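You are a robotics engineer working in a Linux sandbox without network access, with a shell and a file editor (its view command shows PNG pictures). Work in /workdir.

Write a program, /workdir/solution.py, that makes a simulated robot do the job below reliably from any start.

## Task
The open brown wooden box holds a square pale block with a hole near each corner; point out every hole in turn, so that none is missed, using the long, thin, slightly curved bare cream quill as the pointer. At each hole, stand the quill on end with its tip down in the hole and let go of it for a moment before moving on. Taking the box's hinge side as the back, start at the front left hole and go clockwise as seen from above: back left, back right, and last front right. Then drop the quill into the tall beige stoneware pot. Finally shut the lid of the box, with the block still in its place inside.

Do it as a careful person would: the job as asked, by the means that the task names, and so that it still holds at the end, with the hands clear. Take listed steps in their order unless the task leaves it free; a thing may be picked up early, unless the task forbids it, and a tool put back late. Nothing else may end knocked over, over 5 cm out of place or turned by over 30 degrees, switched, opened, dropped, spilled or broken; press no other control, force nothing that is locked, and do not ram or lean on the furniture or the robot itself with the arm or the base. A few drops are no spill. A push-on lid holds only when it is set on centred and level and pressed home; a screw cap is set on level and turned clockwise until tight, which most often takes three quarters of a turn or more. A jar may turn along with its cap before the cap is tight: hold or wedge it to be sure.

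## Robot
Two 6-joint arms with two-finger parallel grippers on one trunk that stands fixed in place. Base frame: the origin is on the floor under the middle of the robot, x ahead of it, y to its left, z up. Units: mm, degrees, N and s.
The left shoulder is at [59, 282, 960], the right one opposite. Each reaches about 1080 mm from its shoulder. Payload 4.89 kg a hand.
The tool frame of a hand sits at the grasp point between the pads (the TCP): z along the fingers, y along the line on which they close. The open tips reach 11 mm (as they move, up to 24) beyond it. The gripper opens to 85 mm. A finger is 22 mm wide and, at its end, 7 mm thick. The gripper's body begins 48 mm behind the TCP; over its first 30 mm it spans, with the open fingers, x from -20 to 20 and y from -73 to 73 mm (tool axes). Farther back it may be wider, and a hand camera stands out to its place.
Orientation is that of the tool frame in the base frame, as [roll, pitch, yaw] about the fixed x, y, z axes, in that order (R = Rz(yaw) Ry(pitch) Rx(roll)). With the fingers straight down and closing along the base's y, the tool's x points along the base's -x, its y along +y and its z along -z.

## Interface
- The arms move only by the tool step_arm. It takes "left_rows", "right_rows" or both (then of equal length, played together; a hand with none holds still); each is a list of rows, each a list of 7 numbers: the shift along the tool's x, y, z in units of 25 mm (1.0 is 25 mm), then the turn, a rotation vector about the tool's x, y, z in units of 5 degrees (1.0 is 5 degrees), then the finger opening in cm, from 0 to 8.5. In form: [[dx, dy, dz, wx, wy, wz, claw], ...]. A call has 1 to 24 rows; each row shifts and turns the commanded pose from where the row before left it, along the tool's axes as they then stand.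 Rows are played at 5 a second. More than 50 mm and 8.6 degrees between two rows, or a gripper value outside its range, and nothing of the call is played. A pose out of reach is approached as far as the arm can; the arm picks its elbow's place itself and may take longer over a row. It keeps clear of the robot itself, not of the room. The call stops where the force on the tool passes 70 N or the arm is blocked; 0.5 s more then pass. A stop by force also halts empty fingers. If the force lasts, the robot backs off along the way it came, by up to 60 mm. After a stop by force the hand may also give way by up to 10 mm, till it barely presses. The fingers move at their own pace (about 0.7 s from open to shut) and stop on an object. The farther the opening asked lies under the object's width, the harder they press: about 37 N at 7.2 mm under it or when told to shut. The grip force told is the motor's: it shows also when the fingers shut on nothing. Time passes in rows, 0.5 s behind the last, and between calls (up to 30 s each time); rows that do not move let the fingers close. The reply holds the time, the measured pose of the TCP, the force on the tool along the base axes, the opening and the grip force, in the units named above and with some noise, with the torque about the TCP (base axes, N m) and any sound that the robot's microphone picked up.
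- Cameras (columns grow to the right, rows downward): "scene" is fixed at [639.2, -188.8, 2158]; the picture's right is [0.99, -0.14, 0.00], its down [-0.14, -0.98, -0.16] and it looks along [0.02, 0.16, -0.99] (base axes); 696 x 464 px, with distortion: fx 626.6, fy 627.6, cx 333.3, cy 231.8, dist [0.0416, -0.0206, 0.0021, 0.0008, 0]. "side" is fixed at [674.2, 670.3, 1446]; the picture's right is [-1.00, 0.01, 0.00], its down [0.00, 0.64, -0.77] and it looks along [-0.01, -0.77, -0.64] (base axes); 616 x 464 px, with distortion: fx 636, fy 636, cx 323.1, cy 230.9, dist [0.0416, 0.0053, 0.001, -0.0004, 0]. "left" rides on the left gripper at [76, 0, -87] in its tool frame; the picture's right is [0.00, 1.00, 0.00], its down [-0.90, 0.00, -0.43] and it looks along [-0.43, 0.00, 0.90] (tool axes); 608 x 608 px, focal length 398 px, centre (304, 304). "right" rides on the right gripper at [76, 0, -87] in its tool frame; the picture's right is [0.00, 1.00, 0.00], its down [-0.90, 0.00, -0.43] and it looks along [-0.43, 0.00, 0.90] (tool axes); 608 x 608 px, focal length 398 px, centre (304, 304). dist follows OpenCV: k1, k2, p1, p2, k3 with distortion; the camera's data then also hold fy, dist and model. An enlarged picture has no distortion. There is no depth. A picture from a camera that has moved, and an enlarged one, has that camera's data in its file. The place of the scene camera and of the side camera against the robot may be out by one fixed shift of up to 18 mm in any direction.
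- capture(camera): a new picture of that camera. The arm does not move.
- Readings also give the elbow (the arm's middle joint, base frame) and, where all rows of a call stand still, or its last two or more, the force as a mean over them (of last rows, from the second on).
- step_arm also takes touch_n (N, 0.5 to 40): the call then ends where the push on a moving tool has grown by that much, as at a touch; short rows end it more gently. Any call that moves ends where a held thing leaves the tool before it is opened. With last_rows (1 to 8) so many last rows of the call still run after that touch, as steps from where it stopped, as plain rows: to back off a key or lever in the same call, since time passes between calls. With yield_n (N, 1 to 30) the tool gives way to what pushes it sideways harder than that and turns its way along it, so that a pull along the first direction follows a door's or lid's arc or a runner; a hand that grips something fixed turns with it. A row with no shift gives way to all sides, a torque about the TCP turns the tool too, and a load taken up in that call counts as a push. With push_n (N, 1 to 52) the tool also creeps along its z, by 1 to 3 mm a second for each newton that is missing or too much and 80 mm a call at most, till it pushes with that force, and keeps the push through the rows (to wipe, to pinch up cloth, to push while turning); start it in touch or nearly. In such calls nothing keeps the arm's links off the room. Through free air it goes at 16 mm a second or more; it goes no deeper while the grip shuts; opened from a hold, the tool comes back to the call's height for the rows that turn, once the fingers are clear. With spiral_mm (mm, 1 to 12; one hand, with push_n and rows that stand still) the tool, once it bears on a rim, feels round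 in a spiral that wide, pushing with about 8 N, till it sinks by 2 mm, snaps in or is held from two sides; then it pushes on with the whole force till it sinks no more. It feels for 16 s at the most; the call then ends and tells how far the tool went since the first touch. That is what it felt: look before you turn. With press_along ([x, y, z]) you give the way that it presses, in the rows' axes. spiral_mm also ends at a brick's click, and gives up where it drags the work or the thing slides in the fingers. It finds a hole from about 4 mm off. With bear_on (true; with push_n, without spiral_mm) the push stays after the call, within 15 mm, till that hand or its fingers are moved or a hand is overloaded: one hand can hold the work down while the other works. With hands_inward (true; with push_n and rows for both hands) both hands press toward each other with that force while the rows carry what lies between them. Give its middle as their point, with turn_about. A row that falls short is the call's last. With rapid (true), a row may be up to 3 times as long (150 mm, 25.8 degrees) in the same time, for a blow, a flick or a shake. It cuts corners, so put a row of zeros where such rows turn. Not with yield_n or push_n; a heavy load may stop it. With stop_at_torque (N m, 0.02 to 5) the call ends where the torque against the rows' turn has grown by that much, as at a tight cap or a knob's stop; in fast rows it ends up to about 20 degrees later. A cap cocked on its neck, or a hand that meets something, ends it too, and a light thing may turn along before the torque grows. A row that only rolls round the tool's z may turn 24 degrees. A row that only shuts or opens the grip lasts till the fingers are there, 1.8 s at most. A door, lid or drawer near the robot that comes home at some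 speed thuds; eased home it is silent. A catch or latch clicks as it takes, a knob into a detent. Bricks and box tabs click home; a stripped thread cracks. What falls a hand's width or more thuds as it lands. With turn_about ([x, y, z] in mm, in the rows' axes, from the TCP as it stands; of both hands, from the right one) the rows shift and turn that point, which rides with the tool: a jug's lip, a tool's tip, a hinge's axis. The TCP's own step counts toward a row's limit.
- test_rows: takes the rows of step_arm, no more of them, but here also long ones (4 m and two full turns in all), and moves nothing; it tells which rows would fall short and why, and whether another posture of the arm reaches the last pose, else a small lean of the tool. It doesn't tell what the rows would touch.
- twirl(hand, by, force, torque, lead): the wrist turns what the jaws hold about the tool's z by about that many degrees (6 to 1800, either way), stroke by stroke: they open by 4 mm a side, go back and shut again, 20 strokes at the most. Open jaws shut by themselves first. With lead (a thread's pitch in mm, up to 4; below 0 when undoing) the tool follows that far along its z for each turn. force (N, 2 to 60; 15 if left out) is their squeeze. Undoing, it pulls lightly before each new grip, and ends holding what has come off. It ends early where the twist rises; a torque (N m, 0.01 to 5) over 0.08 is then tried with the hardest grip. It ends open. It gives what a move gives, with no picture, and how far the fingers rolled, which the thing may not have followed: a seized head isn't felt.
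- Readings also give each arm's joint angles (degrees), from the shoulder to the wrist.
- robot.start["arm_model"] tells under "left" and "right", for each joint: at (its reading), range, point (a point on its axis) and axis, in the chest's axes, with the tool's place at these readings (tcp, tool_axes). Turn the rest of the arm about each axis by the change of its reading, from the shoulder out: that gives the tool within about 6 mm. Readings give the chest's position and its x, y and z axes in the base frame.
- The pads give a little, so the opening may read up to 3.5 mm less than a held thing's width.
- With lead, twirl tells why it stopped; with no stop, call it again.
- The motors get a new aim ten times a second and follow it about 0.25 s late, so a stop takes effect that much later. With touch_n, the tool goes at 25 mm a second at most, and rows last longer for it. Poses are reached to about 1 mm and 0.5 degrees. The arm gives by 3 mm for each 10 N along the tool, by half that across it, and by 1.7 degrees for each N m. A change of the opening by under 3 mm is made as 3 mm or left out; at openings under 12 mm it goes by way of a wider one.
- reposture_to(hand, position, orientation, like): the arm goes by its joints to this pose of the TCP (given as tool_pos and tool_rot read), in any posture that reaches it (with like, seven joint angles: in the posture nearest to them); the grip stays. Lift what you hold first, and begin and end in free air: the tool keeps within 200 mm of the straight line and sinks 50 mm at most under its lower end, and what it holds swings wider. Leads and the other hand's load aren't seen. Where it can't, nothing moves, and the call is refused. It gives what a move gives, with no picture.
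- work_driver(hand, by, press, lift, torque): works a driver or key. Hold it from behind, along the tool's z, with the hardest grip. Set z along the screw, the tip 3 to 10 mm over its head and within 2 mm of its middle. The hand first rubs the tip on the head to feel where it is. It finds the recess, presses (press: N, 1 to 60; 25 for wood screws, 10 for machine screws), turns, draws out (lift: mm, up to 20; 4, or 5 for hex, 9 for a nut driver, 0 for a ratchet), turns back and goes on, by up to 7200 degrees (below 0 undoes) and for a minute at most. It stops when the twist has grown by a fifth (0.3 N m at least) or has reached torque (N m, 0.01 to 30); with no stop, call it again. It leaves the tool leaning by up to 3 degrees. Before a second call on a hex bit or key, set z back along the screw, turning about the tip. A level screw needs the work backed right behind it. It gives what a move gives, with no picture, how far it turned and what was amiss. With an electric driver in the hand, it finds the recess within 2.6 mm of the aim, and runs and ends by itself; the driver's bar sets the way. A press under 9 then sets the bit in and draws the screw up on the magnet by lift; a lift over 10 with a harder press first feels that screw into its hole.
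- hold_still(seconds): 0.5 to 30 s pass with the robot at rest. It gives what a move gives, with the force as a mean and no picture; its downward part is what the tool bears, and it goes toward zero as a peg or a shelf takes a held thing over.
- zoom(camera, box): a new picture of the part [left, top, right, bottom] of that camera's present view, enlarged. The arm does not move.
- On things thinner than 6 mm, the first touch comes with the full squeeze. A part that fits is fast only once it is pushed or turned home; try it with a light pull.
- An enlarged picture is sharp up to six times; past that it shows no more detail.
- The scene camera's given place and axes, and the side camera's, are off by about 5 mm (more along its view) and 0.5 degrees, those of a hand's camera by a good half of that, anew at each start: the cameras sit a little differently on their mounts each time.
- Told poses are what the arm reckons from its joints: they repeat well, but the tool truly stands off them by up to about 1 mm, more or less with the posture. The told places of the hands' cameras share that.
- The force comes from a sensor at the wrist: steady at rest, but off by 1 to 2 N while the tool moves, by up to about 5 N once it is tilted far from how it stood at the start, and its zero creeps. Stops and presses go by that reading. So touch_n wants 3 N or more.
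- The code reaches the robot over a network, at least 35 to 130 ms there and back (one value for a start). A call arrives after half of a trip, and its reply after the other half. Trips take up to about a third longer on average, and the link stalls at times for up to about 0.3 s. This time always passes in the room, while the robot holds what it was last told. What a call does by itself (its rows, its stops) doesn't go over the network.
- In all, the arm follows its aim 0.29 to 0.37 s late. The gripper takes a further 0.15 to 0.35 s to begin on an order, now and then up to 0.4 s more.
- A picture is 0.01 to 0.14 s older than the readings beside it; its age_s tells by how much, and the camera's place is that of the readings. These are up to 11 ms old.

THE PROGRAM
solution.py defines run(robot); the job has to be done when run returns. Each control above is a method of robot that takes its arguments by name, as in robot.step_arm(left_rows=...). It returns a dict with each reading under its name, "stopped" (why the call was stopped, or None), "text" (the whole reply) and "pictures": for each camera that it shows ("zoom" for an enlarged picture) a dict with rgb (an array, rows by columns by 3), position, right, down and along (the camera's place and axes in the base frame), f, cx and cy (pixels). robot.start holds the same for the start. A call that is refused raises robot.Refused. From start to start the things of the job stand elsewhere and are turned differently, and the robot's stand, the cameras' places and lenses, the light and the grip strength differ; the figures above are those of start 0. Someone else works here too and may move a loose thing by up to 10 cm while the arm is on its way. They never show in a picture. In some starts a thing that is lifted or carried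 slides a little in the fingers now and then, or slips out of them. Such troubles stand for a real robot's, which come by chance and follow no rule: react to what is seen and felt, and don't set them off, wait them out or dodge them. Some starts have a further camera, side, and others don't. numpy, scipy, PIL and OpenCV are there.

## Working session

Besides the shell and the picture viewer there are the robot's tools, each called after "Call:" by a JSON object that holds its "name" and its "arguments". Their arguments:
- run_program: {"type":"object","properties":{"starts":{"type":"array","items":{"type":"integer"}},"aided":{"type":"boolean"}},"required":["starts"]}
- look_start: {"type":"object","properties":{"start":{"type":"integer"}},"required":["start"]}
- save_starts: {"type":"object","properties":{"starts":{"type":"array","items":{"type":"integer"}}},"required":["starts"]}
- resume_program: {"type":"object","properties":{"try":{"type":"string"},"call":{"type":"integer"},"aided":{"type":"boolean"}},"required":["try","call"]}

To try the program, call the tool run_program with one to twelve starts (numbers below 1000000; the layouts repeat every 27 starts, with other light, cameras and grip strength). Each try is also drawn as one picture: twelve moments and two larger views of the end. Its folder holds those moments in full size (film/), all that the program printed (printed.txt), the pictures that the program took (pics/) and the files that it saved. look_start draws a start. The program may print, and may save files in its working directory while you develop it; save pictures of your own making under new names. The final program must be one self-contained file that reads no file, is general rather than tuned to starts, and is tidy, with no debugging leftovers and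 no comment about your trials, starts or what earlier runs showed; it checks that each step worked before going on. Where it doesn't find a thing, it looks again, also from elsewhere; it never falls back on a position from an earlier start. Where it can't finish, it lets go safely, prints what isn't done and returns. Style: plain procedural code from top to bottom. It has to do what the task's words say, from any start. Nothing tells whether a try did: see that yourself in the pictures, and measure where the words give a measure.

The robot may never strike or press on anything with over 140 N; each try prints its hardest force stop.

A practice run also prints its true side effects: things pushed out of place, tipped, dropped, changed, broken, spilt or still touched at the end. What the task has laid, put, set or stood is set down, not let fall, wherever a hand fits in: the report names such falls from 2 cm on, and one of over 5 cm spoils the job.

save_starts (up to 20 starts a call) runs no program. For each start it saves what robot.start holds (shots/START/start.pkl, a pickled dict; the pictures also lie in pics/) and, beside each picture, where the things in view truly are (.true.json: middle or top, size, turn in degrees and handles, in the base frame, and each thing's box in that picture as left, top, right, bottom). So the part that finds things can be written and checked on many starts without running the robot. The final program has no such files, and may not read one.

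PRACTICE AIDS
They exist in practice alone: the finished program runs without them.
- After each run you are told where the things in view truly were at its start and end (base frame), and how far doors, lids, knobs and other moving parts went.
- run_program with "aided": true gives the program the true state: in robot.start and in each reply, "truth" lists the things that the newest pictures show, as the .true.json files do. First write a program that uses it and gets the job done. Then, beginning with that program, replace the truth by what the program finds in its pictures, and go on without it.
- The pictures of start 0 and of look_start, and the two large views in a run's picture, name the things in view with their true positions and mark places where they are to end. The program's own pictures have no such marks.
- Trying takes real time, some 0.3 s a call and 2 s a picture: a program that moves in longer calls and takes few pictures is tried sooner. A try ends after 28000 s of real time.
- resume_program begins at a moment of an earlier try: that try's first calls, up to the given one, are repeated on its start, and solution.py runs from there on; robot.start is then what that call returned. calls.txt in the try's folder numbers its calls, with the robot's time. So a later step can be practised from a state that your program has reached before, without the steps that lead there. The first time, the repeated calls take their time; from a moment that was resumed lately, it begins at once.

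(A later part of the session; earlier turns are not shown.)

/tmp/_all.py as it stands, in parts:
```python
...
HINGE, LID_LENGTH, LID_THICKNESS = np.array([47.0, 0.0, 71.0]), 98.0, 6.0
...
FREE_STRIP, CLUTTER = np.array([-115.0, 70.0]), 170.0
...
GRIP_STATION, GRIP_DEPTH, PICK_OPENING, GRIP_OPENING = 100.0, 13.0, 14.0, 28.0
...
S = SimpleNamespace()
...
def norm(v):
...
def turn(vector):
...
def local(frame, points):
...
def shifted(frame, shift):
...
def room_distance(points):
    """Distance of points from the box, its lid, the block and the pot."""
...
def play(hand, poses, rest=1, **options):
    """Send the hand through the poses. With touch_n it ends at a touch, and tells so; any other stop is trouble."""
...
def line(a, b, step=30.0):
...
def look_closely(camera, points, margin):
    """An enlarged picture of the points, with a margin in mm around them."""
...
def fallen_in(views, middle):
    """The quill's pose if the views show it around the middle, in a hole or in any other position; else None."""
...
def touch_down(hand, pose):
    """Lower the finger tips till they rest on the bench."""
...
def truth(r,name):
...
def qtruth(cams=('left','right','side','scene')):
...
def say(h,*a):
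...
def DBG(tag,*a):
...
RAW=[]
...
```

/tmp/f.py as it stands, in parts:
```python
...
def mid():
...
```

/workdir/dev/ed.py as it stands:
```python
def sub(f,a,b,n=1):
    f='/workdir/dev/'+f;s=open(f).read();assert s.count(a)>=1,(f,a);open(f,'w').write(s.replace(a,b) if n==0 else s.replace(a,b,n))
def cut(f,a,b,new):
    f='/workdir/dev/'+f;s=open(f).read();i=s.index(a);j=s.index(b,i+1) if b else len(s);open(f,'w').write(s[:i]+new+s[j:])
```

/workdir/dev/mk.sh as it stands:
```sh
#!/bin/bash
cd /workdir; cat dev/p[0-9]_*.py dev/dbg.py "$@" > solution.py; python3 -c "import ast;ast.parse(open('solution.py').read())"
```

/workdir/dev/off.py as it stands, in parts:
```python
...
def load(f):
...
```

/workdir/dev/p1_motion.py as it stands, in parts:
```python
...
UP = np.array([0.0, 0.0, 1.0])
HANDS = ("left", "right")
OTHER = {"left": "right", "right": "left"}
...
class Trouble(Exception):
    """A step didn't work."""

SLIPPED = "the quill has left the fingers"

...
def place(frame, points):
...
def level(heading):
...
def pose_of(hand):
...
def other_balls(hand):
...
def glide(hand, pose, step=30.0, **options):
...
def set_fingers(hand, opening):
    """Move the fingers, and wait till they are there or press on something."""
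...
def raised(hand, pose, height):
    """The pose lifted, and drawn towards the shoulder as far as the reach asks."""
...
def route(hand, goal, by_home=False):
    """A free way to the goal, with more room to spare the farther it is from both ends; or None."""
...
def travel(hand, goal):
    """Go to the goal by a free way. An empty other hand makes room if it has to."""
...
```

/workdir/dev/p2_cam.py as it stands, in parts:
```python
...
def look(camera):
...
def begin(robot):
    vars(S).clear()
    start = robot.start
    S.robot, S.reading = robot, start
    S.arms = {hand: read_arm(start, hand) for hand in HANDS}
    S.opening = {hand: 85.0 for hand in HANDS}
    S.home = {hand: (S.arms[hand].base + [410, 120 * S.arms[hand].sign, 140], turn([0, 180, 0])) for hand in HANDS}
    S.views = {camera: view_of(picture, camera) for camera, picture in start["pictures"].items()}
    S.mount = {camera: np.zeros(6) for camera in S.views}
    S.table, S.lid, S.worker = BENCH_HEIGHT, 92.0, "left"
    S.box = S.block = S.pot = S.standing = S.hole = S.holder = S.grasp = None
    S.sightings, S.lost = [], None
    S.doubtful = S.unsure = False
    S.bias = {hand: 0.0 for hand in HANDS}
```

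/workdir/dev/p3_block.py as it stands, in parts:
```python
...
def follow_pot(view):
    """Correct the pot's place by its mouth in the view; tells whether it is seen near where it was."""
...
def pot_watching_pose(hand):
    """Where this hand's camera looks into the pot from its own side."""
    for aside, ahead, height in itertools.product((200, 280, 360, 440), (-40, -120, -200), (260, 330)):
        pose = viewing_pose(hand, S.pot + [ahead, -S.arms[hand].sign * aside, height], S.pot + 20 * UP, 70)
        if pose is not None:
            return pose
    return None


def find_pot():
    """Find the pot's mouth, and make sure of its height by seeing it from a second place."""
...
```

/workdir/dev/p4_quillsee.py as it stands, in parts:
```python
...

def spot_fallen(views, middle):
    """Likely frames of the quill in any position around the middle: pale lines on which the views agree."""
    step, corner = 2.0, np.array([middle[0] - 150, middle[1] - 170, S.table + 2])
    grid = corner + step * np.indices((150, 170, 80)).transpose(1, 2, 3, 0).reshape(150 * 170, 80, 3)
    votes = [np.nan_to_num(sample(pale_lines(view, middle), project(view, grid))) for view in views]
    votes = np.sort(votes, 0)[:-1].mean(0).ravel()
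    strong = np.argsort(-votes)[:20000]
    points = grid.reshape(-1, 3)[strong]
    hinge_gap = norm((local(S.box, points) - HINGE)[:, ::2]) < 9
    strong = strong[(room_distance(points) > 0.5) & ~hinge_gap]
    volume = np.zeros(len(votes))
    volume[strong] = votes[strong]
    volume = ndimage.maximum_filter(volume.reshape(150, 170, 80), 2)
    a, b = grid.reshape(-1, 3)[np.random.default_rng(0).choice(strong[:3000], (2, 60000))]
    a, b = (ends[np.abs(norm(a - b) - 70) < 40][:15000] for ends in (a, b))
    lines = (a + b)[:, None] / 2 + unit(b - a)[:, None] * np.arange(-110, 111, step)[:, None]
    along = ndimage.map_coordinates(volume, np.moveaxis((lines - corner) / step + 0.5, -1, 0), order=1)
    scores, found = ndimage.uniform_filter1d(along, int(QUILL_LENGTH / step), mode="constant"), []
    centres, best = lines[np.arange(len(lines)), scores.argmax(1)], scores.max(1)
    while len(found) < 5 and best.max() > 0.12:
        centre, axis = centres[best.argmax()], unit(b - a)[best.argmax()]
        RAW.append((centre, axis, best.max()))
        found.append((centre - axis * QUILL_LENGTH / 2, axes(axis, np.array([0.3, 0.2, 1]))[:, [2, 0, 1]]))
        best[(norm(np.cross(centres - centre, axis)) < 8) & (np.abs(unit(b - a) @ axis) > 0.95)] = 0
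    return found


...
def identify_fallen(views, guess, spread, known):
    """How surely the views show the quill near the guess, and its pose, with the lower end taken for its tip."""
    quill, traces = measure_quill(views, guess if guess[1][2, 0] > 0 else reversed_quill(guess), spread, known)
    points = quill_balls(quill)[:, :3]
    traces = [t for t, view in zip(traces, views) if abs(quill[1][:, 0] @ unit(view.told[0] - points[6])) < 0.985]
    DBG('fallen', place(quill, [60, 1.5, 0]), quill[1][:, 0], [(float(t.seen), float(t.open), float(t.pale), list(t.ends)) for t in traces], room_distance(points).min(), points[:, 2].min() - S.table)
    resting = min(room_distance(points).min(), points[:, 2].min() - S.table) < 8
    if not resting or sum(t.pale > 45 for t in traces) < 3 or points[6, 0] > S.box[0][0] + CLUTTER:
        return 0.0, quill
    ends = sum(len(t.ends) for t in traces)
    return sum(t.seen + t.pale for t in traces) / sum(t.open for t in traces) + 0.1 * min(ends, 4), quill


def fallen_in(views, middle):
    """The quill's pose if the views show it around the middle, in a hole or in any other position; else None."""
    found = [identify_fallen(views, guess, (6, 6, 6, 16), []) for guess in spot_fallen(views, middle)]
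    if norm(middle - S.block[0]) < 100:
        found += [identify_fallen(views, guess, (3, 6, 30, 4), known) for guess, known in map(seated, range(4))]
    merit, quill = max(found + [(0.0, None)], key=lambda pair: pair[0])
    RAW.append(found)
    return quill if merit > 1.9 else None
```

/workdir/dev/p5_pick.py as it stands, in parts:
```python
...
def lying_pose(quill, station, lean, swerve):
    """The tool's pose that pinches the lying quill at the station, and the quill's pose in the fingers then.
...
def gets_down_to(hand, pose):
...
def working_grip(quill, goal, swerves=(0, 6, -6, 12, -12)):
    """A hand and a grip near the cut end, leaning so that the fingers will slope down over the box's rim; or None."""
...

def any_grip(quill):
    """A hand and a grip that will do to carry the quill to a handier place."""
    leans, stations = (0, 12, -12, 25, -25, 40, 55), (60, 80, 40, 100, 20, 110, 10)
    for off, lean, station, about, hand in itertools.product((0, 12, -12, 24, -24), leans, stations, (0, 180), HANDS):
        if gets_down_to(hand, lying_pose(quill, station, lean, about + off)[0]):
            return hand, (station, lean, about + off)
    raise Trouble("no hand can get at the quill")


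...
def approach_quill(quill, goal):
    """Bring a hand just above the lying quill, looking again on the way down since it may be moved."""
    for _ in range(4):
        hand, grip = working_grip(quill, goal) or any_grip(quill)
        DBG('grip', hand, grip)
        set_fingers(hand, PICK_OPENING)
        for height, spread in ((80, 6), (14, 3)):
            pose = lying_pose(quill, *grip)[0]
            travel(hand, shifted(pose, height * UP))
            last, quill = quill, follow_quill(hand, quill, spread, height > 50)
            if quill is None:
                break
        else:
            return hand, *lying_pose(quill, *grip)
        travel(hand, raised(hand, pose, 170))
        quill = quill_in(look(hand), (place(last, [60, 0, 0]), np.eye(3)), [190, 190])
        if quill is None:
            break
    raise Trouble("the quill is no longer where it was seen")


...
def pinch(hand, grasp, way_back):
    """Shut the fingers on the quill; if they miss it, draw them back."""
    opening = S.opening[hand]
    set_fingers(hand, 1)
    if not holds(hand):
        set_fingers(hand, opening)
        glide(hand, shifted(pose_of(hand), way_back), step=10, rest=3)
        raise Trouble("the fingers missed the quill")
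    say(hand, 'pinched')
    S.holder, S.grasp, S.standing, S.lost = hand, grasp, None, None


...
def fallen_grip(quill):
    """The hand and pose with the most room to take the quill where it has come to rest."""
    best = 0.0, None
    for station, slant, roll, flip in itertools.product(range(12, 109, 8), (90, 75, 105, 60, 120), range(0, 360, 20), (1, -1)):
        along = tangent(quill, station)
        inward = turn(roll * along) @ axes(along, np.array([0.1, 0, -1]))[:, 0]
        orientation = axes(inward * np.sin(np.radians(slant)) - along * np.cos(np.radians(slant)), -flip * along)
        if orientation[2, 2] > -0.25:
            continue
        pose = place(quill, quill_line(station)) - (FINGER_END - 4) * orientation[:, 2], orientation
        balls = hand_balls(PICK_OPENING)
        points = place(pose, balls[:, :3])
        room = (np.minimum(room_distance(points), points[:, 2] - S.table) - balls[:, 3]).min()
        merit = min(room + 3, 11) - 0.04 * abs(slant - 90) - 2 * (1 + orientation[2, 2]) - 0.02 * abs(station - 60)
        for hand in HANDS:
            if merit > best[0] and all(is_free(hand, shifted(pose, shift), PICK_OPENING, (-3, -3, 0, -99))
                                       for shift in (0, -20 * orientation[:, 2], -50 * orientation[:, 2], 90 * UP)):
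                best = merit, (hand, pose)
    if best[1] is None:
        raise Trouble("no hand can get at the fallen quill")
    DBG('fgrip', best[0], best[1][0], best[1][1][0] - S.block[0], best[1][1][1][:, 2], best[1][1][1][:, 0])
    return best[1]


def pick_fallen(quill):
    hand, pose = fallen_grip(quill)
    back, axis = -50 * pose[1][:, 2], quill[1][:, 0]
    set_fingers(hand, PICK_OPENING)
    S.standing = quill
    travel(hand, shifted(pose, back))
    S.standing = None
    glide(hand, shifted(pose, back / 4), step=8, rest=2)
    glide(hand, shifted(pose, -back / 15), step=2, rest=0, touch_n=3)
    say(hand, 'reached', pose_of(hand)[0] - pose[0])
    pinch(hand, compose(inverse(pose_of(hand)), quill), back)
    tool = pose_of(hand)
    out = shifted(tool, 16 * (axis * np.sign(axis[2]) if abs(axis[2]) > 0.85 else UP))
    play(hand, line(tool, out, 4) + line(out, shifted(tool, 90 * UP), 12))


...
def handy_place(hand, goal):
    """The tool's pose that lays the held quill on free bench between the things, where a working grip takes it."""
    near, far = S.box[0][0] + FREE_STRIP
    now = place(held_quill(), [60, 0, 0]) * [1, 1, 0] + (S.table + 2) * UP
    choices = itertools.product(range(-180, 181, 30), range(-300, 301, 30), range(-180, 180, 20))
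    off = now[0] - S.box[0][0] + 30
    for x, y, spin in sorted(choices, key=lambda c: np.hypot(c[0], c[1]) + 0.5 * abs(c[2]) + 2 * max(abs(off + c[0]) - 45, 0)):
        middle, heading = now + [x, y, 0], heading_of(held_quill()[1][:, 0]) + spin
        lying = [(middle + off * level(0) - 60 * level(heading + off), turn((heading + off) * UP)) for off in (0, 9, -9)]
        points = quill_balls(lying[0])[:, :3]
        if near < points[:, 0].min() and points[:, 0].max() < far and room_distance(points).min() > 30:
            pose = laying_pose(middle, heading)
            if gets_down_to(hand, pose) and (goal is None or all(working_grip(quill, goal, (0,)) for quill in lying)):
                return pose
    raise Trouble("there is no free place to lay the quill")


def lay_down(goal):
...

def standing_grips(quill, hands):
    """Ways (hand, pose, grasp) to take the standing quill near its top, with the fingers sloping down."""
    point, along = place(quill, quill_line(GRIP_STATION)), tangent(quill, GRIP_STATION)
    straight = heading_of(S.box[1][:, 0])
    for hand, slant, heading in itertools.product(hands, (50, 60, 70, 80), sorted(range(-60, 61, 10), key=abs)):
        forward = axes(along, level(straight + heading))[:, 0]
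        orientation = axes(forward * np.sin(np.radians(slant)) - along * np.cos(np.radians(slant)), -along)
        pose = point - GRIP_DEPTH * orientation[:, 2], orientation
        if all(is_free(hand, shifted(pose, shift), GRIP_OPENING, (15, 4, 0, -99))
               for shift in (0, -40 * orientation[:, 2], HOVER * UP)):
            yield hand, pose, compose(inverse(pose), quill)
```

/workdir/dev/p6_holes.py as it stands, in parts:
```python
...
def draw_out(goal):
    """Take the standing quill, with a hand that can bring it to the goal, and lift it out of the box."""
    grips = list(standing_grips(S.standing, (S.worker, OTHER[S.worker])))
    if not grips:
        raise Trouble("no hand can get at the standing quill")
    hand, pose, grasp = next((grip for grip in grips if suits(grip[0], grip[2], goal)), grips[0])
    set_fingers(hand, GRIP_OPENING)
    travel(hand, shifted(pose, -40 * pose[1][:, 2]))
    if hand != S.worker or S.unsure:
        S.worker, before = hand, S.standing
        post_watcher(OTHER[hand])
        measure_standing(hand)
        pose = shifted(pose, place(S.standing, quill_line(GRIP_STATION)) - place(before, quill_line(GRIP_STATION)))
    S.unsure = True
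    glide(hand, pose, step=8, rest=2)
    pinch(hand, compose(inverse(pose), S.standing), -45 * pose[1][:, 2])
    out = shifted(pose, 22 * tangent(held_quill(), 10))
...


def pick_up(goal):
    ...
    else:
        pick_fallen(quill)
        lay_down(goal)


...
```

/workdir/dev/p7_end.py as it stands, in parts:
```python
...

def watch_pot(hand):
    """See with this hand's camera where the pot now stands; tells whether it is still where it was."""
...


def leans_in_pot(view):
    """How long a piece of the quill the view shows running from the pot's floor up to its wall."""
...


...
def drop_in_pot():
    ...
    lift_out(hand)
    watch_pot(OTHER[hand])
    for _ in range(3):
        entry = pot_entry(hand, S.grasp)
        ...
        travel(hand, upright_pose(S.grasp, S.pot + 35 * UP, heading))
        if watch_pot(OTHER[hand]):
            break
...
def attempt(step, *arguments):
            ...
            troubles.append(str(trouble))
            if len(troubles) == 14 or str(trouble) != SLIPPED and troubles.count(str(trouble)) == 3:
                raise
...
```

```bash
cd /workdir; cat > /tmp/f3.py <<'E'
exec(open('/tmp/f.py').read().split("if __name__")[0])
for a in sys.argv[1:]:
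    d,n=a.split(':');vs=[load(f'/workdir/runs/{d}/{int(n)+k:03d}_search') for k in range(4)]
    print('==',a);RAW.clear();fallen_in(vs,mid());print([round(m,2) for m,q in RAW[-1]])
E
python3 -W ignore /tmp/f3.py 022_start17:40 022_start5:41 022_start0:34 | sed 's/  */ /g;s/\.0,/,/g' | cut -c1-200
```

```text
== 022_start17:40
fallen [826.04 184.48 830.51] [ 0. -1. -0.01] [(61.5, 100.5, 29, []), (96, 98.5, 85.5, [120.0]), (72.5, 110, 63.5, []), (113, 116, 101, [120.0])] 0.65 69.02
fallen [824.62 193.94 835.15] [-0. -1. 0.03] [(102, 116, 101, [120, 0.0]), (114, 116, 99.5, [120.0]), (76.5, 115.5, 44.5, []), (115.5, 115.5, 107.5, [])] 1.84 74.24
fallen [825.97 205.75 830.61] [ 0.01 1. -0.03] [(77.5, 116, 25, [0.0]), (96.5, 96.5, 95.5, []), (66.5, 105, 53.5, []), (115.5, 115.5, 107, [])] 0.72 67.85
fallen [789.3 175.12 829.14] [-0.16 -0.07 0.99] [(103.5, 106.5, 97.5, []), (104, 106.5, 77.5, [120.0]), (97.5, 106.5, 23.5, [120.0])] -7.37 10.57
fallen [822.35 180.92 840.86] [-0.08 0.97 0.24] [(78.5, 109, 29, [120.0]), (114.5, 115.5, 88.5, []), (114.5, 115.5, 66.5, []), (115.5, 115.5, 107.5, [])] 0.89 65.23
fallen [757.22 207.46 829.35] [-0.05 -0.22 0.97] [(35, 107, 19, []), (21.5, 107, 0.5, []), (28.5, 106.5, 0, [])] -8.14 11.34
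fallen [794.84 205.6 828.58] [-0.07 -0.29 0.95] [(26, 107, 6, []), (17.5, 106.5, 0.5, []), (63.5, 106.5, 51, [])] -8.22 11.42
fallen [789.18 175.2 829.59] [-0.16 -0.07 0.99] [(103.5, 106.5, 98.5, []), (103.5, 106.5, 77, [120.0]), (94, 106.5, 24, [120.0])] -7.8 11.0
fallen [751.39 186.55 829.13] [-0.18 0.12 0.98] [(32, 107, 0, []), (44, 102.5, 3.5, [120.0]), (54, 107, 13, []), (28, 107, 0.5, [])] -8.01 11.21
[np.float64(1.66), np.float64(1.94), np.float64(1.57), 0, np.float64(1.67), 0, 0, 0, 0.0]
== 022_start5:41
fallen [750.02 262.33 829.81] [-0.23 -0.12 0.97] [(100.5, 108, 70, [120.0]), (98.5, 107.5, 92, [120.0]), (106.5, 108, 99.5, [120.0]), (105.5, 107.5, 86.5, [120.0])] -8.63 11.83
fallen [826.3 256.31 830.24] [ 0.02 1. -0.07] [(87.5, 114.5, 61.5, []), (115.5, 115.5, 106, []), (58.5, 88, 26.5, []), (99.5, 99.5, 87, [])] 0.61 64.97
fallen [825.24 261.18 833.41] [-0. -1. 0.02] [(85, 115.5, 82.5, []), (115.5, 115.5, 109.5, []), (86, 116, 19, [0.0]), (114, 115.5, 96, [])] 1.06 72.39
fallen [828.81 291.03 822.62] [-0.1 0.95 0.29] [(11, 34, 0, []), (110, 116, 104.5, [0.0]), (33.5, 49, 27, []), (53, 67, 46, [])] 1.22 43.95
fallen [825.96 241.6 831.53] [ 0.02 1. -0.06] [(89.5, 115.5, 65, []), (116, 116, 100.5, [120.0]), (67.5, 99.5, 43, []), (105.5, 107, 80.5, [])] 0.39 66.77
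fallen [750.11 274.11 829.38] [-0.19 0.09 0.98] [(35, 106.5, 0, []), (63, 103.5, 3, [120.0]), (58.5, 107, 14.5, []), (69.5, 107, 45, [])] -7.91 11.11
fallen [806.43 269.14 830.3 ] [0.15 0. 0.99] [(13.5, 107, 2, []), (28.5, 107, 5, []), (41, 107, 7, []), (30, 107, 9, [])] -8.05 11.25
fallen [806.09 231.89 830.16] [0.13 0.01 0.99] [(25.5, 107, 1.5, []), (42, 107, 11, []), (34, 105.5, 5, [120.0]), (32, 107, 4, [])] -7.95 11.15
fallen [752.93 229.76 830.47] [-0.17 -0.03 0.98] [(16.5, 107.5, 0, []), (41.5, 107, 4, []), (57.5, 107.5, 5.5, []), (45, 108.5, 1, [120.0])] -8.41 11.61
[np.float64(2.16), np.float64(1.54), np.float64(1.63), 0, np.float64(1.62), 0, 0, 0, 0.0]
== 022_start0:34
fallen [819.77 172.78 813.94] [-0.84 0.14 0.53] [(115.5, 116, 110, [120.0]), (104, 116, 101, [120.0]), (106, 116, 104, [120.0]), (109, 116, 109, [120.0])] -0.61 20.75
fallen [874.49 145.4 835.18] [-0.02 -1. 0.06] [(97, 116, 96.5, [120, 0.0]), (115.5, 115.5, 97.5, []), (116, 116, 0, [0.0]), (114, 115.5, 104.5, [])] 1.52 72.85
fallen [876.82 152.11 828.92] [ 0.03 -1. -0.07] [(63, 91.5, 63, []), (71.5, 72, 65, []), (36.5, 44, 0.5, []), (106.5, 107.5, 98, [])] 0.58 63.38
fallen [874.18 145.46 835.83] [-0.03 -1. 0.09] [(104.5, 116, 102.5, [0.0]), (115.5, 115.5, 99.5, []), (116, 116, 0, [0.0]), (115.5, 115.5, 107, [])] 0.91 71.56
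fallen [879.19 169.03 822.31] [-0.05 0.99 0.12] [(18, 29.5, 0, []), (77.5, 80, 75.5, []), (25.5, 29, 19.5, []), (101.5, 109, 96.5, [])] 2.48 53.5
fallen [801.31 176.08 829.69] [-0.21 0.07 0.97] [(63.5, 106.5, 18, []), (47, 107, 22, []), (25, 107, 6, [])] -8.19 11.39
fallen [852.9 164.15 830.71] [ 0.1 -0.1 0.99] [(30, 106.5, 16.5, []), (33.5, 106.5, 6.5, []), (36, 107, 17.5, []), (24, 106.5, 11, [])] -8.05 11.25
fallen [853.29 121.6 829.63] [ 0.09 -0.2 0.98] [(20, 107, 7, []), (43, 106.5, 2, []), (44, 107, 12, []), (33, 102, 8.5, [120.0])] -8.04 11.24
fallen [799.94 131.84 830.16] [-0.18 -0.04 0.98] [(33.5, 107, 0, []), (33, 107, 3, []), (21, 107, 3, []), (23.5, 107, 4.5, [])] -8.08 11.28
[np.float64(2.25), np.float64(1.9), np.float64(1.6), np.float64(1.84), 0, 0, 0, 0, 0.0]
```

```bash
cd /workdir/dev; python3 - <<'E'
from ed import *
sub('p4_quillsee.py','''    if not resting or sum(t.pale > 45 for t in traces) < 3 or points[6, 0] > S.box[0][0] + CLUTTER:''','''    if not resting or sum(t.seen > 45 for t in traces) < 3 or points[6, 0] > S.box[0][0] + CLUTTER or by_hinge(points, 22).mean() > 0.6:''')
sub('p4_quillsee.py','''    hinge_gap = norm((local(S.box, points) - HINGE)[:, ::2]) < 9
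    strong = strong[(room_distance(points) > 0.5) & ~hinge_gap]
''','''    strong = strong[(room_distance(points) > 0.5) & ~by_hinge(points, 12)]
''')
sub('p4_quillsee.py','''def spot_fallen(views, middle):''','''def by_hinge(points, within):
    """Which points lie along the gap under the open lid, where the bench shows through as a pale line."""
    return norm((local(S.box, points) - HINGE)[:, ::2]) < within


def spot_fallen(views, middle):''')
E
python3 -W ignore /tmp/f2.py 2>&1 | tail -40
```

```text
/016_start9:047 [   9. -193.  -21.] -> None 0.00 0.00 0.00 0.00 0.00 4s
/017_start0:066 [-281.  190. -781.] -> None  1s
/017_start3:028 [-35. 392. -21.] -> None 0.00 0.00 1.39 1.51 0.00 0.00 0.00 0.00 0.00 5s
/021_start0:042 [ -9. -21.  30.] -> [-0. -0.  1.] T2.31 0.00 0.00 1.46 0.00 0.00 0.00 0.00 0.00 5s
/021_start1:040 [-12.   9.  29.] -> [ 1. -1.  2.] T2.26 0.00 0.00 0.00 0.00 0.00 0.00 0.00 0.00 5s
/021_start1:088 [ -9. -21.  29.] -> [ 0. -0.  1.] T2.26 0.00 0.00 0.00 0.00 0.00 0.00 0.00 0.00 5s
021_start10:038 [ -0. -16.   3.] -> [1. 0. 0.] T2.39 T2.29 0.00 T2.39 0.00 0.00 0.00 0.00 0.00 5s
021_start13:031 [ 6. -3.  1.] -> [-2.  1.  1.] T2.33 T2.33 T2.19 0.00 T2.36 0.00 0.00 0.00 0.00 5s
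021_start17:042 [ 30. -23.  47.] -> [-0. -1. -0.] T2.35 0.00 0.00 0.00 0.00 0.00 0.00 T2.36 0.00 5s
021_start17:101 [ 35. -10.  47.] -> [ 1.  0. -0.] T2.35 0.00 0.00 0.00 0.00 0.00 0.00 T1.84 0.00 5s
/021_start4:042 [14.  7.  0.] -> [-0.  1.  0.] T2.40 T2.40 T2.39 T2.40 T2.39 0.00 0.00 0.00 0.00 6s
/022_start0:034 [-10.  23.  30.] -> [ 1. -0.  1.] T2.25 0.00 0.00 0.00 0.00 0.00 0.00 0.00 0.00 5s
/022_start0:051 [ 28. -31.  27.] -> [ 1. -1.  2.] T2.12 T2.22 T2.15 T2.01 T2.07 0.00 0.00 0.00 0.00 5s
022_start15:037 [-29.  16.  47.] -> [ 1. -1. -0.] T2.19 0.00 1.17 0.00 0.00 0.00 0.00 0.00 0.00 5s
022_start15:048 [32. 17. 47.] -> [-1. -0. -0.] T2.39 0.00 0.00 0.00 0.00 0.00 T2.38 0.00 0.00 5s
022_start17:040 [ 10. -22.  47.] -> None 0.00 T1.76 0.00 0.00 0.00 0.00 0.00 T1.77 0.00 5s
/022_start5:028 [-123.   18.  -19.] -> [-1.  1. -0.] T2.34 0.00 0.00 0.00 0.00 0.56 0.00 0.00 0.00 5s
/022_start5:041 [-30.  11.  46.] -> [0. 0. 1.] T2.16 0.00 0.00 0.00 0.00 0.78 0.00 0.00 0.00 5s
/022_start6:040 [-12.  16.  30.] -> [ 0. -1.  2.] T2.13 0.00 0.00 0.00 0.00 0.65 0.00 0.00 0.00 5s
```

```bash
cd /workdir/dev; python3 - <<'E'
from ed import *
sub('p4_quillsee.py','merit > 1.9','merit > 1.7')
sub('p5_pick.py','''def any_grip(quill):
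    """A hand and a grip that will do to carry the quill to a handier place."""
    leans, stations = (0, 12, -12, 25, -25, 40, 55), (60, 80, 40, 100, 20, 110, 10)
    for off, lean, station, about, hand in itertools.product((0, 12, -12, 24, -24), leans, stations, (0, 180), HANDS):
        if gets_down_to(hand, lying_pose(quill, station, lean, about + off)[0]):
            return hand, (station, lean, about + off)
    raise Trouble("no hand can get at the quill")
''','''def any_grip(quill, stations):
    """A hand and a grip that will do to carry the quill to a handier place; or None."""
    leans = 0, 12, -12, 25, -25, 40, -40, 55
    for off, lean, station, about, hand in itertools.product((0, 12, -12, 24, -24), leans, stations, (0, 180), HANDS):
        if gets_down_to(hand, lying_pose(quill, station, lean, about + off)[0]):
            return hand, (station, lean, about + off)
    return None


def choose_grip(quill, goal):
    """After a miss another part of the quill is tried, since it may have sunk partly between two planks."""
    other_parts = ((), (116, 110), (4, 10), (60, 70, 50))[S.misses % 4]
    choice = any_grip(quill, other_parts) or working_grip(quill, goal) or any_grip(quill, (60, 80, 40, 100, 20, 110, 10))
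    if choice is None:
        raise Trouble("no hand can get at the quill")
    return choice
''')
sub('p5_pick.py','hand, grip = working_grip(quill, goal) or any_grip(quill)','hand, grip = choose_grip(quill, goal)')
sub('p5_pick.py','''        raise Trouble("the fingers missed the quill")
    say(hand, 'pinched')
    S.holder, S.grasp, S.standing, S.lost = hand, grasp, None, None''','''        S.misses += 1
        raise Trouble(MISSED)
    say(hand, 'pinched')
    S.holder, S.grasp, S.standing, S.lost, S.misses = hand, grasp, None, None, 0''')
sub('p1_motion.py','SLIPPED = "the quill has left the fingers"','SLIPPED, MISSED = "the quill has left the fingers", "the fingers missed the quill"')
sub('p2_cam.py','S.sightings, S.lost = [], None','S.sightings, S.lost, S.misses = [], None, 0')
sub('p7_end.py','str(trouble) != SLIPPED and','str(trouble) not in (SLIPPED, MISSED) and')
sub('p5_pick.py','''        if near < points[:, 0].min() and points[:, 0].max() < far and room_distance(points).min() > 30:''','''        across_planks = abs(level(heading)[0]) > 0.3
        if across_planks and near < points[:, 0].min() and points[:, 0].max() < far and room_distance(points).min() > 30:''')
sub('p5_pick.py','''itertools.product(range(12, 109, 8), (90, 75, 105, 60, 120), range(0, 360, 20), (1, -1))''','''itertools.product(range(8, 113, 8), range(30, 151, 15), range(0, 360, 20), (1, -1))''')
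sub('p6_holes.py','''    if not grips:
        raise Trouble("no hand can get at the standing quill")
''','''    if not grips:
        rescue(S.standing, goal)
        return
''')
sub('p6_holes.py','''        pick_fallen(quill)
        lay_down(goal)
''','''        rescue(quill, goal)
''')
sub('p5_pick.py','''def standing_grips(quill, hands):''','''def rescue(quill, goal):
    """Take the quill from an awkward position and lay it on the bench."""
    pick_fallen(quill)
    lay_down(goal)


def standing_grips(quill, hands):''')
cut('p7_end.py','def watch_pot(hand):','def leans_in_pot','''def check_pot(hand):
    """See where the pot stands while this hand holds the quill over it; tells whether it is still where it was."""
    before, pose = S.pot, pot_watching_pose(OTHER[hand])
    if pose is not None:
        set_fingers(OTHER[hand], 85)
        travel(OTHER[hand], pose)
    if not (pose is not None and follow_pot(look(OTHER[hand])) or follow_pot(look(hand))) or norm(S.pot - before) > 20:
        lay_down("pot")
        find_pot()
        raise Trouble("the pot wasn't where it had been")
    return norm(S.pot - before) < 6


''')
sub('p7_end.py','''    watch_pot(OTHER[hand])
    for _''','''    for _''')
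sub('p7_end.py','if watch_pot(OTHER[hand]):','if check_pot(hand):')
sub('p3_block.py','''S.pot + 20 * UP, 70)
        if pose is not None:''','''S.pot + 20 * UP, 70, other_balls(hand))
        if pose is not None and route(hand, pose) is not None:''')
E
cat > /tmp/xres.py <<E

_begin=begin
def begin(robot):
    st=dict(robot.start)
    if 'arm_model' not in st or 'left' not in st.get('pictures',{}):
        st.update(robot.hold_still(seconds=0.5))
        st['arm_model']=$(python3 -c "
import pickle,numpy as np
d=pickle.load(open('/workdir/shots/0/start.pkl','rb'))
print(repr({h:{k:np.asarray(v).tolist() for k,v in m.items()} for h,m in d['arm_model'].items() if h in('left','right')}))")
        st['pictures']={c:robot.capture(camera=c)['pictures'][c] for c in ('left','right','scene')}
    _begin(SimpleNamespace(start=st));S.robot=robot
    for h in HANDS:
        S.opening[h]=round(st[h+'_gripper_width']);glide(h,raised(h,pose_of(h),120));set_fingers(h,85)
E
cd ..; dev/mk.sh /tmp/xres.py; grep -nE "^(6[0-9]|7[0-9]|8[0-9]) " runs/022_start1/calls.txt | tr '\n' ';' | cut -c1-900; python3 - <<'E'
import pickle,numpy as np
for s in (0,1,5):
    d=pickle.load(open(f'/workdir/shots/{s}/start.pkl','rb'));print(d['chest position'],np.round(d['arm_model']['left']['point'][0],1))
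E
```

```text
60:60 115.8 s zoom;61:61 117.4 s step_arm;62:62 117.5 s zoom;63:63 118.9 s step_arm;64:64 121.4 s step_arm;65:65 122.3 s step_arm;66:66 124.5 s step_arm;67:67 126.0 s step_arm;68:68 128.3 s step_arm;69:69 131.0 s step_arm;70:70 131.1 s capture;71:71 131.2 s capture;72:72 131.3 s capture;73:73 131.3 s capture;74:74 134.1 s step_arm;75:75 134.1 s capture;76:76 134.2 s capture;77:77 136.0 s zoom;78:78 136.2 s zoom;79:79 136.5 s zoom;80:80 136.7 s zoom;81:81 140.4 s step_arm;82:82 140.5 s capture;83:83 140.6 s capture;84:84 142.6 s zoom;85:85 142.9 s zoom;86:86 143.0 s zoom;87:87 143.2 s zoom;88:88 148.1 s step_arm;89:89 153.6 s step_arm;
[-0.0, -0.1, 960.0] [ 60. 420.   0.]
[0.1, -0.0, 960.0] [ 60. 420.   0.]
[0.1, 0.1, 960.0] [ 60. 420.   0.]
```

```bash
cd /workdir/dev; python3 - <<'E'
from ed import *
sub('p5_pick.py','''    hand, pose = fallen_grip(quill)
    back, axis = -50 * pose[1][:, 2], quill[1][:, 0]
    set_fingers(hand, PICK_OPENING)
    S.standing = quill
    travel(hand, shifted(pose, back))
    S.standing = None
''','''    S.standing, S.lost = None, place(quill, [60, 0, 0])
    hand, pose = fallen_grip(quill)
    back, axis = -50 * pose[1][:, 2], quill[1][:, 0]
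    set_fingers(hand, PICK_OPENING)
    try:
        S.standing = quill
        travel(hand, shifted(pose, back))
    finally:
        S.standing = None
''')
E
cd ..; dev/mk.sh /tmp/xres.py
```

```text
(no output)
```

Call:
{"name": "resume_program", "arguments": {"try": "022_start1", "call": 69, "aided": true}}

```text
start 1: the program ran to its end; ended at 974 s after 565 calls; force stops 0; side effects: none; picture: runs/023_start1/film.png
truly, at the start (base frame, mm): curved long quill middle [807.0, 91.0, 762.0], turned -81.0 degrees; first jig hole top [811.0, 269.0, 771.0], turned -90.0 degrees; third jig hole top [849.0, 269.0, 771.0], turned -90.0 degrees; fourth jig hole top [849.0, 231.0, 771.0], turned -90.0 degrees; second jig hole top [811.0, 231.0, 771.0], turned -90.0 degrees; stoneware feather pot middle [778.0, -77.0, 822.0], turned -139.0 degrees; chair box lid middle [882.0, 250.0, 882.0], turned to 92.1 degrees (shut 0.0, open 105.0)
truly, at the end (base frame, mm): curved long quill middle [742.0, 31.0, 759.0], turned -87.0 degrees; first jig hole top [811.0, 269.0, 771.0], turned -90.0 degrees; third jig hole top [849.0, 269.0, 771.0], turned -90.0 degrees; fourth jig hole top [849.0, 231.0, 771.0], turned -90.0 degrees; second jig hole top [811.0, 231.0, 771.0], turned -90.0 degrees; stoneware feather pot middle [778.0, -77.0, 822.0], turned -139.0 degrees; chair box lid middle [882.0, 250.0, 882.0], turned to 92.1 degrees (shut 0.0, open 105.0)
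truly, parts that move: chair box lid turns from 0 (shut) to 105 (open) degrees: 92.1 at the start, 92.1 to 92.1 on the way, 92.1 at the end
Trouble: the fingers missed the quill
Trouble: the fingers missed the quill
Trouble: the fingers missed the quill
Trouble: the fingers missed the quill
Trouble: the fingers missed the quill
Trouble: the fingers missed the quill
Trouble: the fingers missed the quill
Trouble: the fingers missed the quill
Trouble: the fingers missed the quill
Trouble: the fingers missed the quill
Trouble: the fingers missed the quill
Trouble: the fingers missed the quill
Trouble: the fingers missed the quill
Trouble: the fingers missed the quill
Not done (the fingers missed the quill): pointing out the front left hole, pointing out the back left hole, pointing out the back right hole, pointing out the front right hole, dropping the quill into the pot, shutting the lid.
```

```bash
cd /workdir; grep -E "^[0-9]+ (grip|TRUTH|lying) " runs/023_start1/log.txt | sed 's/  */ /g' | cut -c1-120 | head -24; python3 - <<'E'
import json,glob
f=sorted(glob.glob('/workdir/shots/1/pics/*.true.json'))[0]
for f in glob.glob('/workdir/shots/1/pics/*.true.json'):
    for t in json.load(open(f))['things']:
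        if 'quill' in t['name']:print(t);break
E
```

```text
239 grip left (40, 0, 0)
246 lying 022 [740.27 33.3 762.28] -88.8 116.0 116.0 [120.0]
248 lying 023 [740.69 30.15 762.28] -88.45 116.0 116.0 [120.0, 0.0]
261 TRUTH ([742.0, 31.0, 759.0], -87.0, 39)
291 grip left (110, 40, 180)
296 lying 039 [741.71 32. 762.29] -88.82 94.5 105.5 [120.0]
298 lying 040 [742.24 33.23 762.29] -89.05 70.0 77.0 [120.0]
311 TRUTH ([742.0, 31.0, 759.0], -89.0, 38)
331 grip left (4, 0, 0)
336 lying 050 [740.67 31.01 762.28] -90.06 116.0 116.0 [120.0, 0.0]
338 lying 051 [740.51 31.34 762.28] -89.93 116.0 116.0 [0.0]
351 TRUTH ([742.0, 31.0, 759.0], -88.0, 38)
377 grip left (50, 0, 0)
386 lying 067 [740.54 30.87 762.28] -89.31 116.0 116.0 [120.0, 0.0]
387 lying 068 [740.19 29.48 762.28] -89.19 116.0 116.0 [120.0, 0.0]
400 TRUTH ([742.0, 31.0, 759.0], -87.0, 39)
434 grip left (40, 0, 0)
443 lying 084 [740.48 32.84 762.28] -88.56 116.0 116.0 [120.0]
445 lying 085 [740.29 30.74 762.28] -88.45 116.0 116.0 [120.0, 0.0]
457 TRUTH ([742.0, 31.0, 759.0], -87.0, 39)
492 grip left (110, 40, 180)
497 lying 101 [741.51 32.38 762.29] -88.95 93.0 102.5 [120.0]
498 lying 102 [742.17 32.69 762.29] -89.01 71.0 78.0 [120.0]
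511 TRUTH ([742.0, 31.0, 759.0], -88.0, 38)
{'name': 'curved long quill', 'centre': [807.0, 91.0, 762.0], 'size': [120.0, 8.0, 4.0], 'yaw': -81.0, 'tilt': 0, 'foot_top_z': [760.0, 764.0], 'box': [395, 309, 399, 360]}
{'name': 'curved long quill', 'centre': [807.0, 91.0, 762.0], 'size': [120.0, 8.0, 4.0], 'yaw': -81.0, 'tilt': 0, 'foot_top_z': [760.0, 764.0], 'box': [357, 309, 396, 350]}
{'name': 'curved long quill', 'centre': [807.0, 91.0, 762.0], 'size': [120.0, 8.0, 4.0], 'yaw': -81.0, 'tilt': 0, 'foot_top_z': [760.0, 764.0], 'box': [395, 403, 455, 411]}
{'name': 'curved long quill', 'centre': [807.0, 91.0, 762.0], 'size': [120.0, 8.0, 4.0], 'yaw': -81.0, 'tilt': 0, 'foot_top_z': [760.0, 764.0], 'box': [107, 375, 181, 384]}
```

```bash
cd /workdir; cat > /tmp/x3.py <<'E'

def run(robot):
    begin(robot);h='left'
    S.table=760.0
    def T(tag):
        q=truth(robot.capture(camera='side'),'curved long quill') or qtruth();print(tag,q and (q['centre'],q['yaw'],q['tilt'],q['foot_top_z']),S.reading[h+'_force'],S.reading[h+'_gripper_width'],(pose_of(h)[0]).round(1));return q
    q=T('start')
    quill=(np.array([741.,91,762]),turn(-89*UP))
    set_fingers(h,14)
    pose=lying_pose(quill,8,0,0)[0]
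    travel(h,shifted(pose,80*UP))
    # side close-ups
    DBG('g',look_closely(h,place(quill,[5,0,0]),12))
    for station,dx,press in ((8,1,1.0),(8,-1,1.0),(50,1,1.0),(50,-1,1.0),(8,1,4.0),(50,-1,4.0)):
        pose=lying_pose(quill,station,0,0)[0]
        set_fingers(h,0)
        a=shifted(pose,[-14*dx,0,0])
        glide(h,shifted(a,30*UP))
        touch_down(h,a);play(h,[shifted(pose_of(h),-(press-1)*0.3*UP)])
        z=pose_of(h)
        play(h,line(z,shifted(z,[22*dx,0,0]),2))
        T(f'drag {station} {dx} {press}')
        glide(h,shifted(pose_of(h),40*UP))
        q=T('  after')
        if q['centre'][2]>760.5:break
E
dev/mk.sh /tmp/xres.py /tmp/x3.py
```

```text
(no output)
```

Call:
{"name": "resume_program", "arguments": {"try": "022_start1", "call": 69, "aided": true}}

```text
start 1: the program ran to its end; ended at 212 s after 61 calls; force stops 0; side effects: none; picture: runs/024_start1/film.png
truly, at the start (base frame, mm): curved long quill middle [807.0, 91.0, 762.0], turned -81.0 degrees; first jig hole top [811.0, 269.0, 771.0], turned -90.0 degrees; third jig hole top [849.0, 269.0, 771.0], turned -90.0 degrees; fourth jig hole top [849.0, 231.0, 771.0], turned -90.0 degrees; second jig hole top [811.0, 231.0, 771.0], turned -90.0 degrees; stoneware feather pot middle [778.0, -77.0, 822.0], turned -139.0 degrees; chair box lid middle [882.0, 250.0, 882.0], turned to 92.1 degrees (shut 0.0, open 105.0)
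truly, at the end (base frame, mm): curved long quill middle [742.0, 31.0, 759.0], turned -89.0 degrees; first jig hole top [811.0, 269.0, 771.0], turned -90.0 degrees; third jig hole top [849.0, 269.0, 771.0], turned -90.0 degrees; fourth jig hole top [849.0, 231.0, 771.0], turned -90.0 degrees; second jig hole top [811.0, 231.0, 771.0], turned -90.0 degrees; stoneware feather pot middle [778.0, -77.0, 822.0], turned -139.0 degrees; chair box lid middle [882.0, 250.0, 882.0], turned to 92.1 degrees (shut 0.0, open 105.0); wooden chair box middle [830.0, 250.0, 795.0], turned -90.0 degrees; four-hole leg jig middle [830.0, 250.0, 774.0], turned -90.0 degrees; dark grey feather middle [982.0, 90.0, 763.0], turned 65.0 degrees; thick quill rail middle [1031.0, 135.0, 762.0], turned -112.0 degrees; barred wing feather middle [1069.0, -14.0, 764.0], turned -21.0 degrees; small spotted feather middle [1060.0, 125.0, 763.0], turned 6.0 degrees; tan downy feather middle [1095.0, 12.0, 764.0], turned -12.0 degrees; speckled pheasant feather middle [1091.0, -3.0, 763.0], turned -11.0 degrees; short quill rail middle [1107.0, 80.0, 762.0], turned -92.0 degrees
truly, parts that move: chair box lid turns from 0 (shut) to 105 (open) degrees: 92.1 at the start, 92.1 to 92.1 on the way, 92.1 at the end
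start ([742.0, 31.0, 759.0], -87.0, 38, [752.0, 766.0]) [-0.2, 0.0, -0.2] 84.8 [740.5  51.5 962.7]
drag 8 1 1.0 ([742.0, 31.0, 759.0], -87.0, 38, [752.0, 766.0]) [-0.8, -0.1, -0.2] 0.0 [749.1  83.5 783.7]
  after ([742.0, 31.0, 759.0], -87.0, 38, [752.0, 766.0]) [-0.5, -0.1, -0.5] 0.0 [749.1  83.4 823.3]
drag 8 -1 1.0 ([742.0, 31.0, 759.0], -87.0, 38, [752.0, 766.0]) [-0.2, 0.0, -0.2] 0.0 [734.3  83.  783.6]
  after ([742.0, 31.0, 759.0], -87.0, 38, [752.0, 766.0]) [0.0, -0.5, -0.5] 0.0 [734.3  83.1 824. ]
drag 50 1 1.0 ([742.0, 31.0, 759.0], -87.0, 39, [752.0, 766.0]) [-0.8, -0.2, 0.6] 0.0 [751.7  41.1 783.7]
  after ([742.0, 31.0, 759.0], -87.0, 39, [752.0, 766.0]) [-0.1, 0.0, -0.3] 0.0 [751.7  41.  823.3]
drag 50 -1 1.0 ([742.0, 31.0, 759.0], -87.0, 39, [752.0, 766.0]) [0.0, -0.3, -0.1] 0.0 [737.   40.7 783.7]
  after ([742.0, 31.0, 759.0], -87.0, 39, [752.0, 766.0]) [-0.1, -0.2, -0.5] 0.0 [736.9  40.9 824. ]
drag 8 1 4.0 ([742.0, 31.0, 759.0], -87.0, 39, [752.0, 766.0]) [-25.0, 3.7, 5.7] 0.0 [740.8  83.4 782.9]
  after ([742.0, 31.0, 759.0], -87.0, 39, [752.0, 766.0]) [0.2, -0.2, -0.4] 0.0 [748.4  83.6 822.3]
drag 50 -1 4.0 ([742.0, 31.0, 759.0], -89.0, 39, [754.0, 764.0]) [-0.4, 0.1, 2.5] 0.0 [736.5  41.6 783.6]
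  after ([742.0, 31.0, 759.0], -89.0, 38, [754.0, 764.0]) [-0.9, 0.0, -0.7] 0.0 [736.4  41.4 822.8]
```

```bash
cd /workdir; dev/mk.sh /tmp/x2.py
```

```text
(no output)
```

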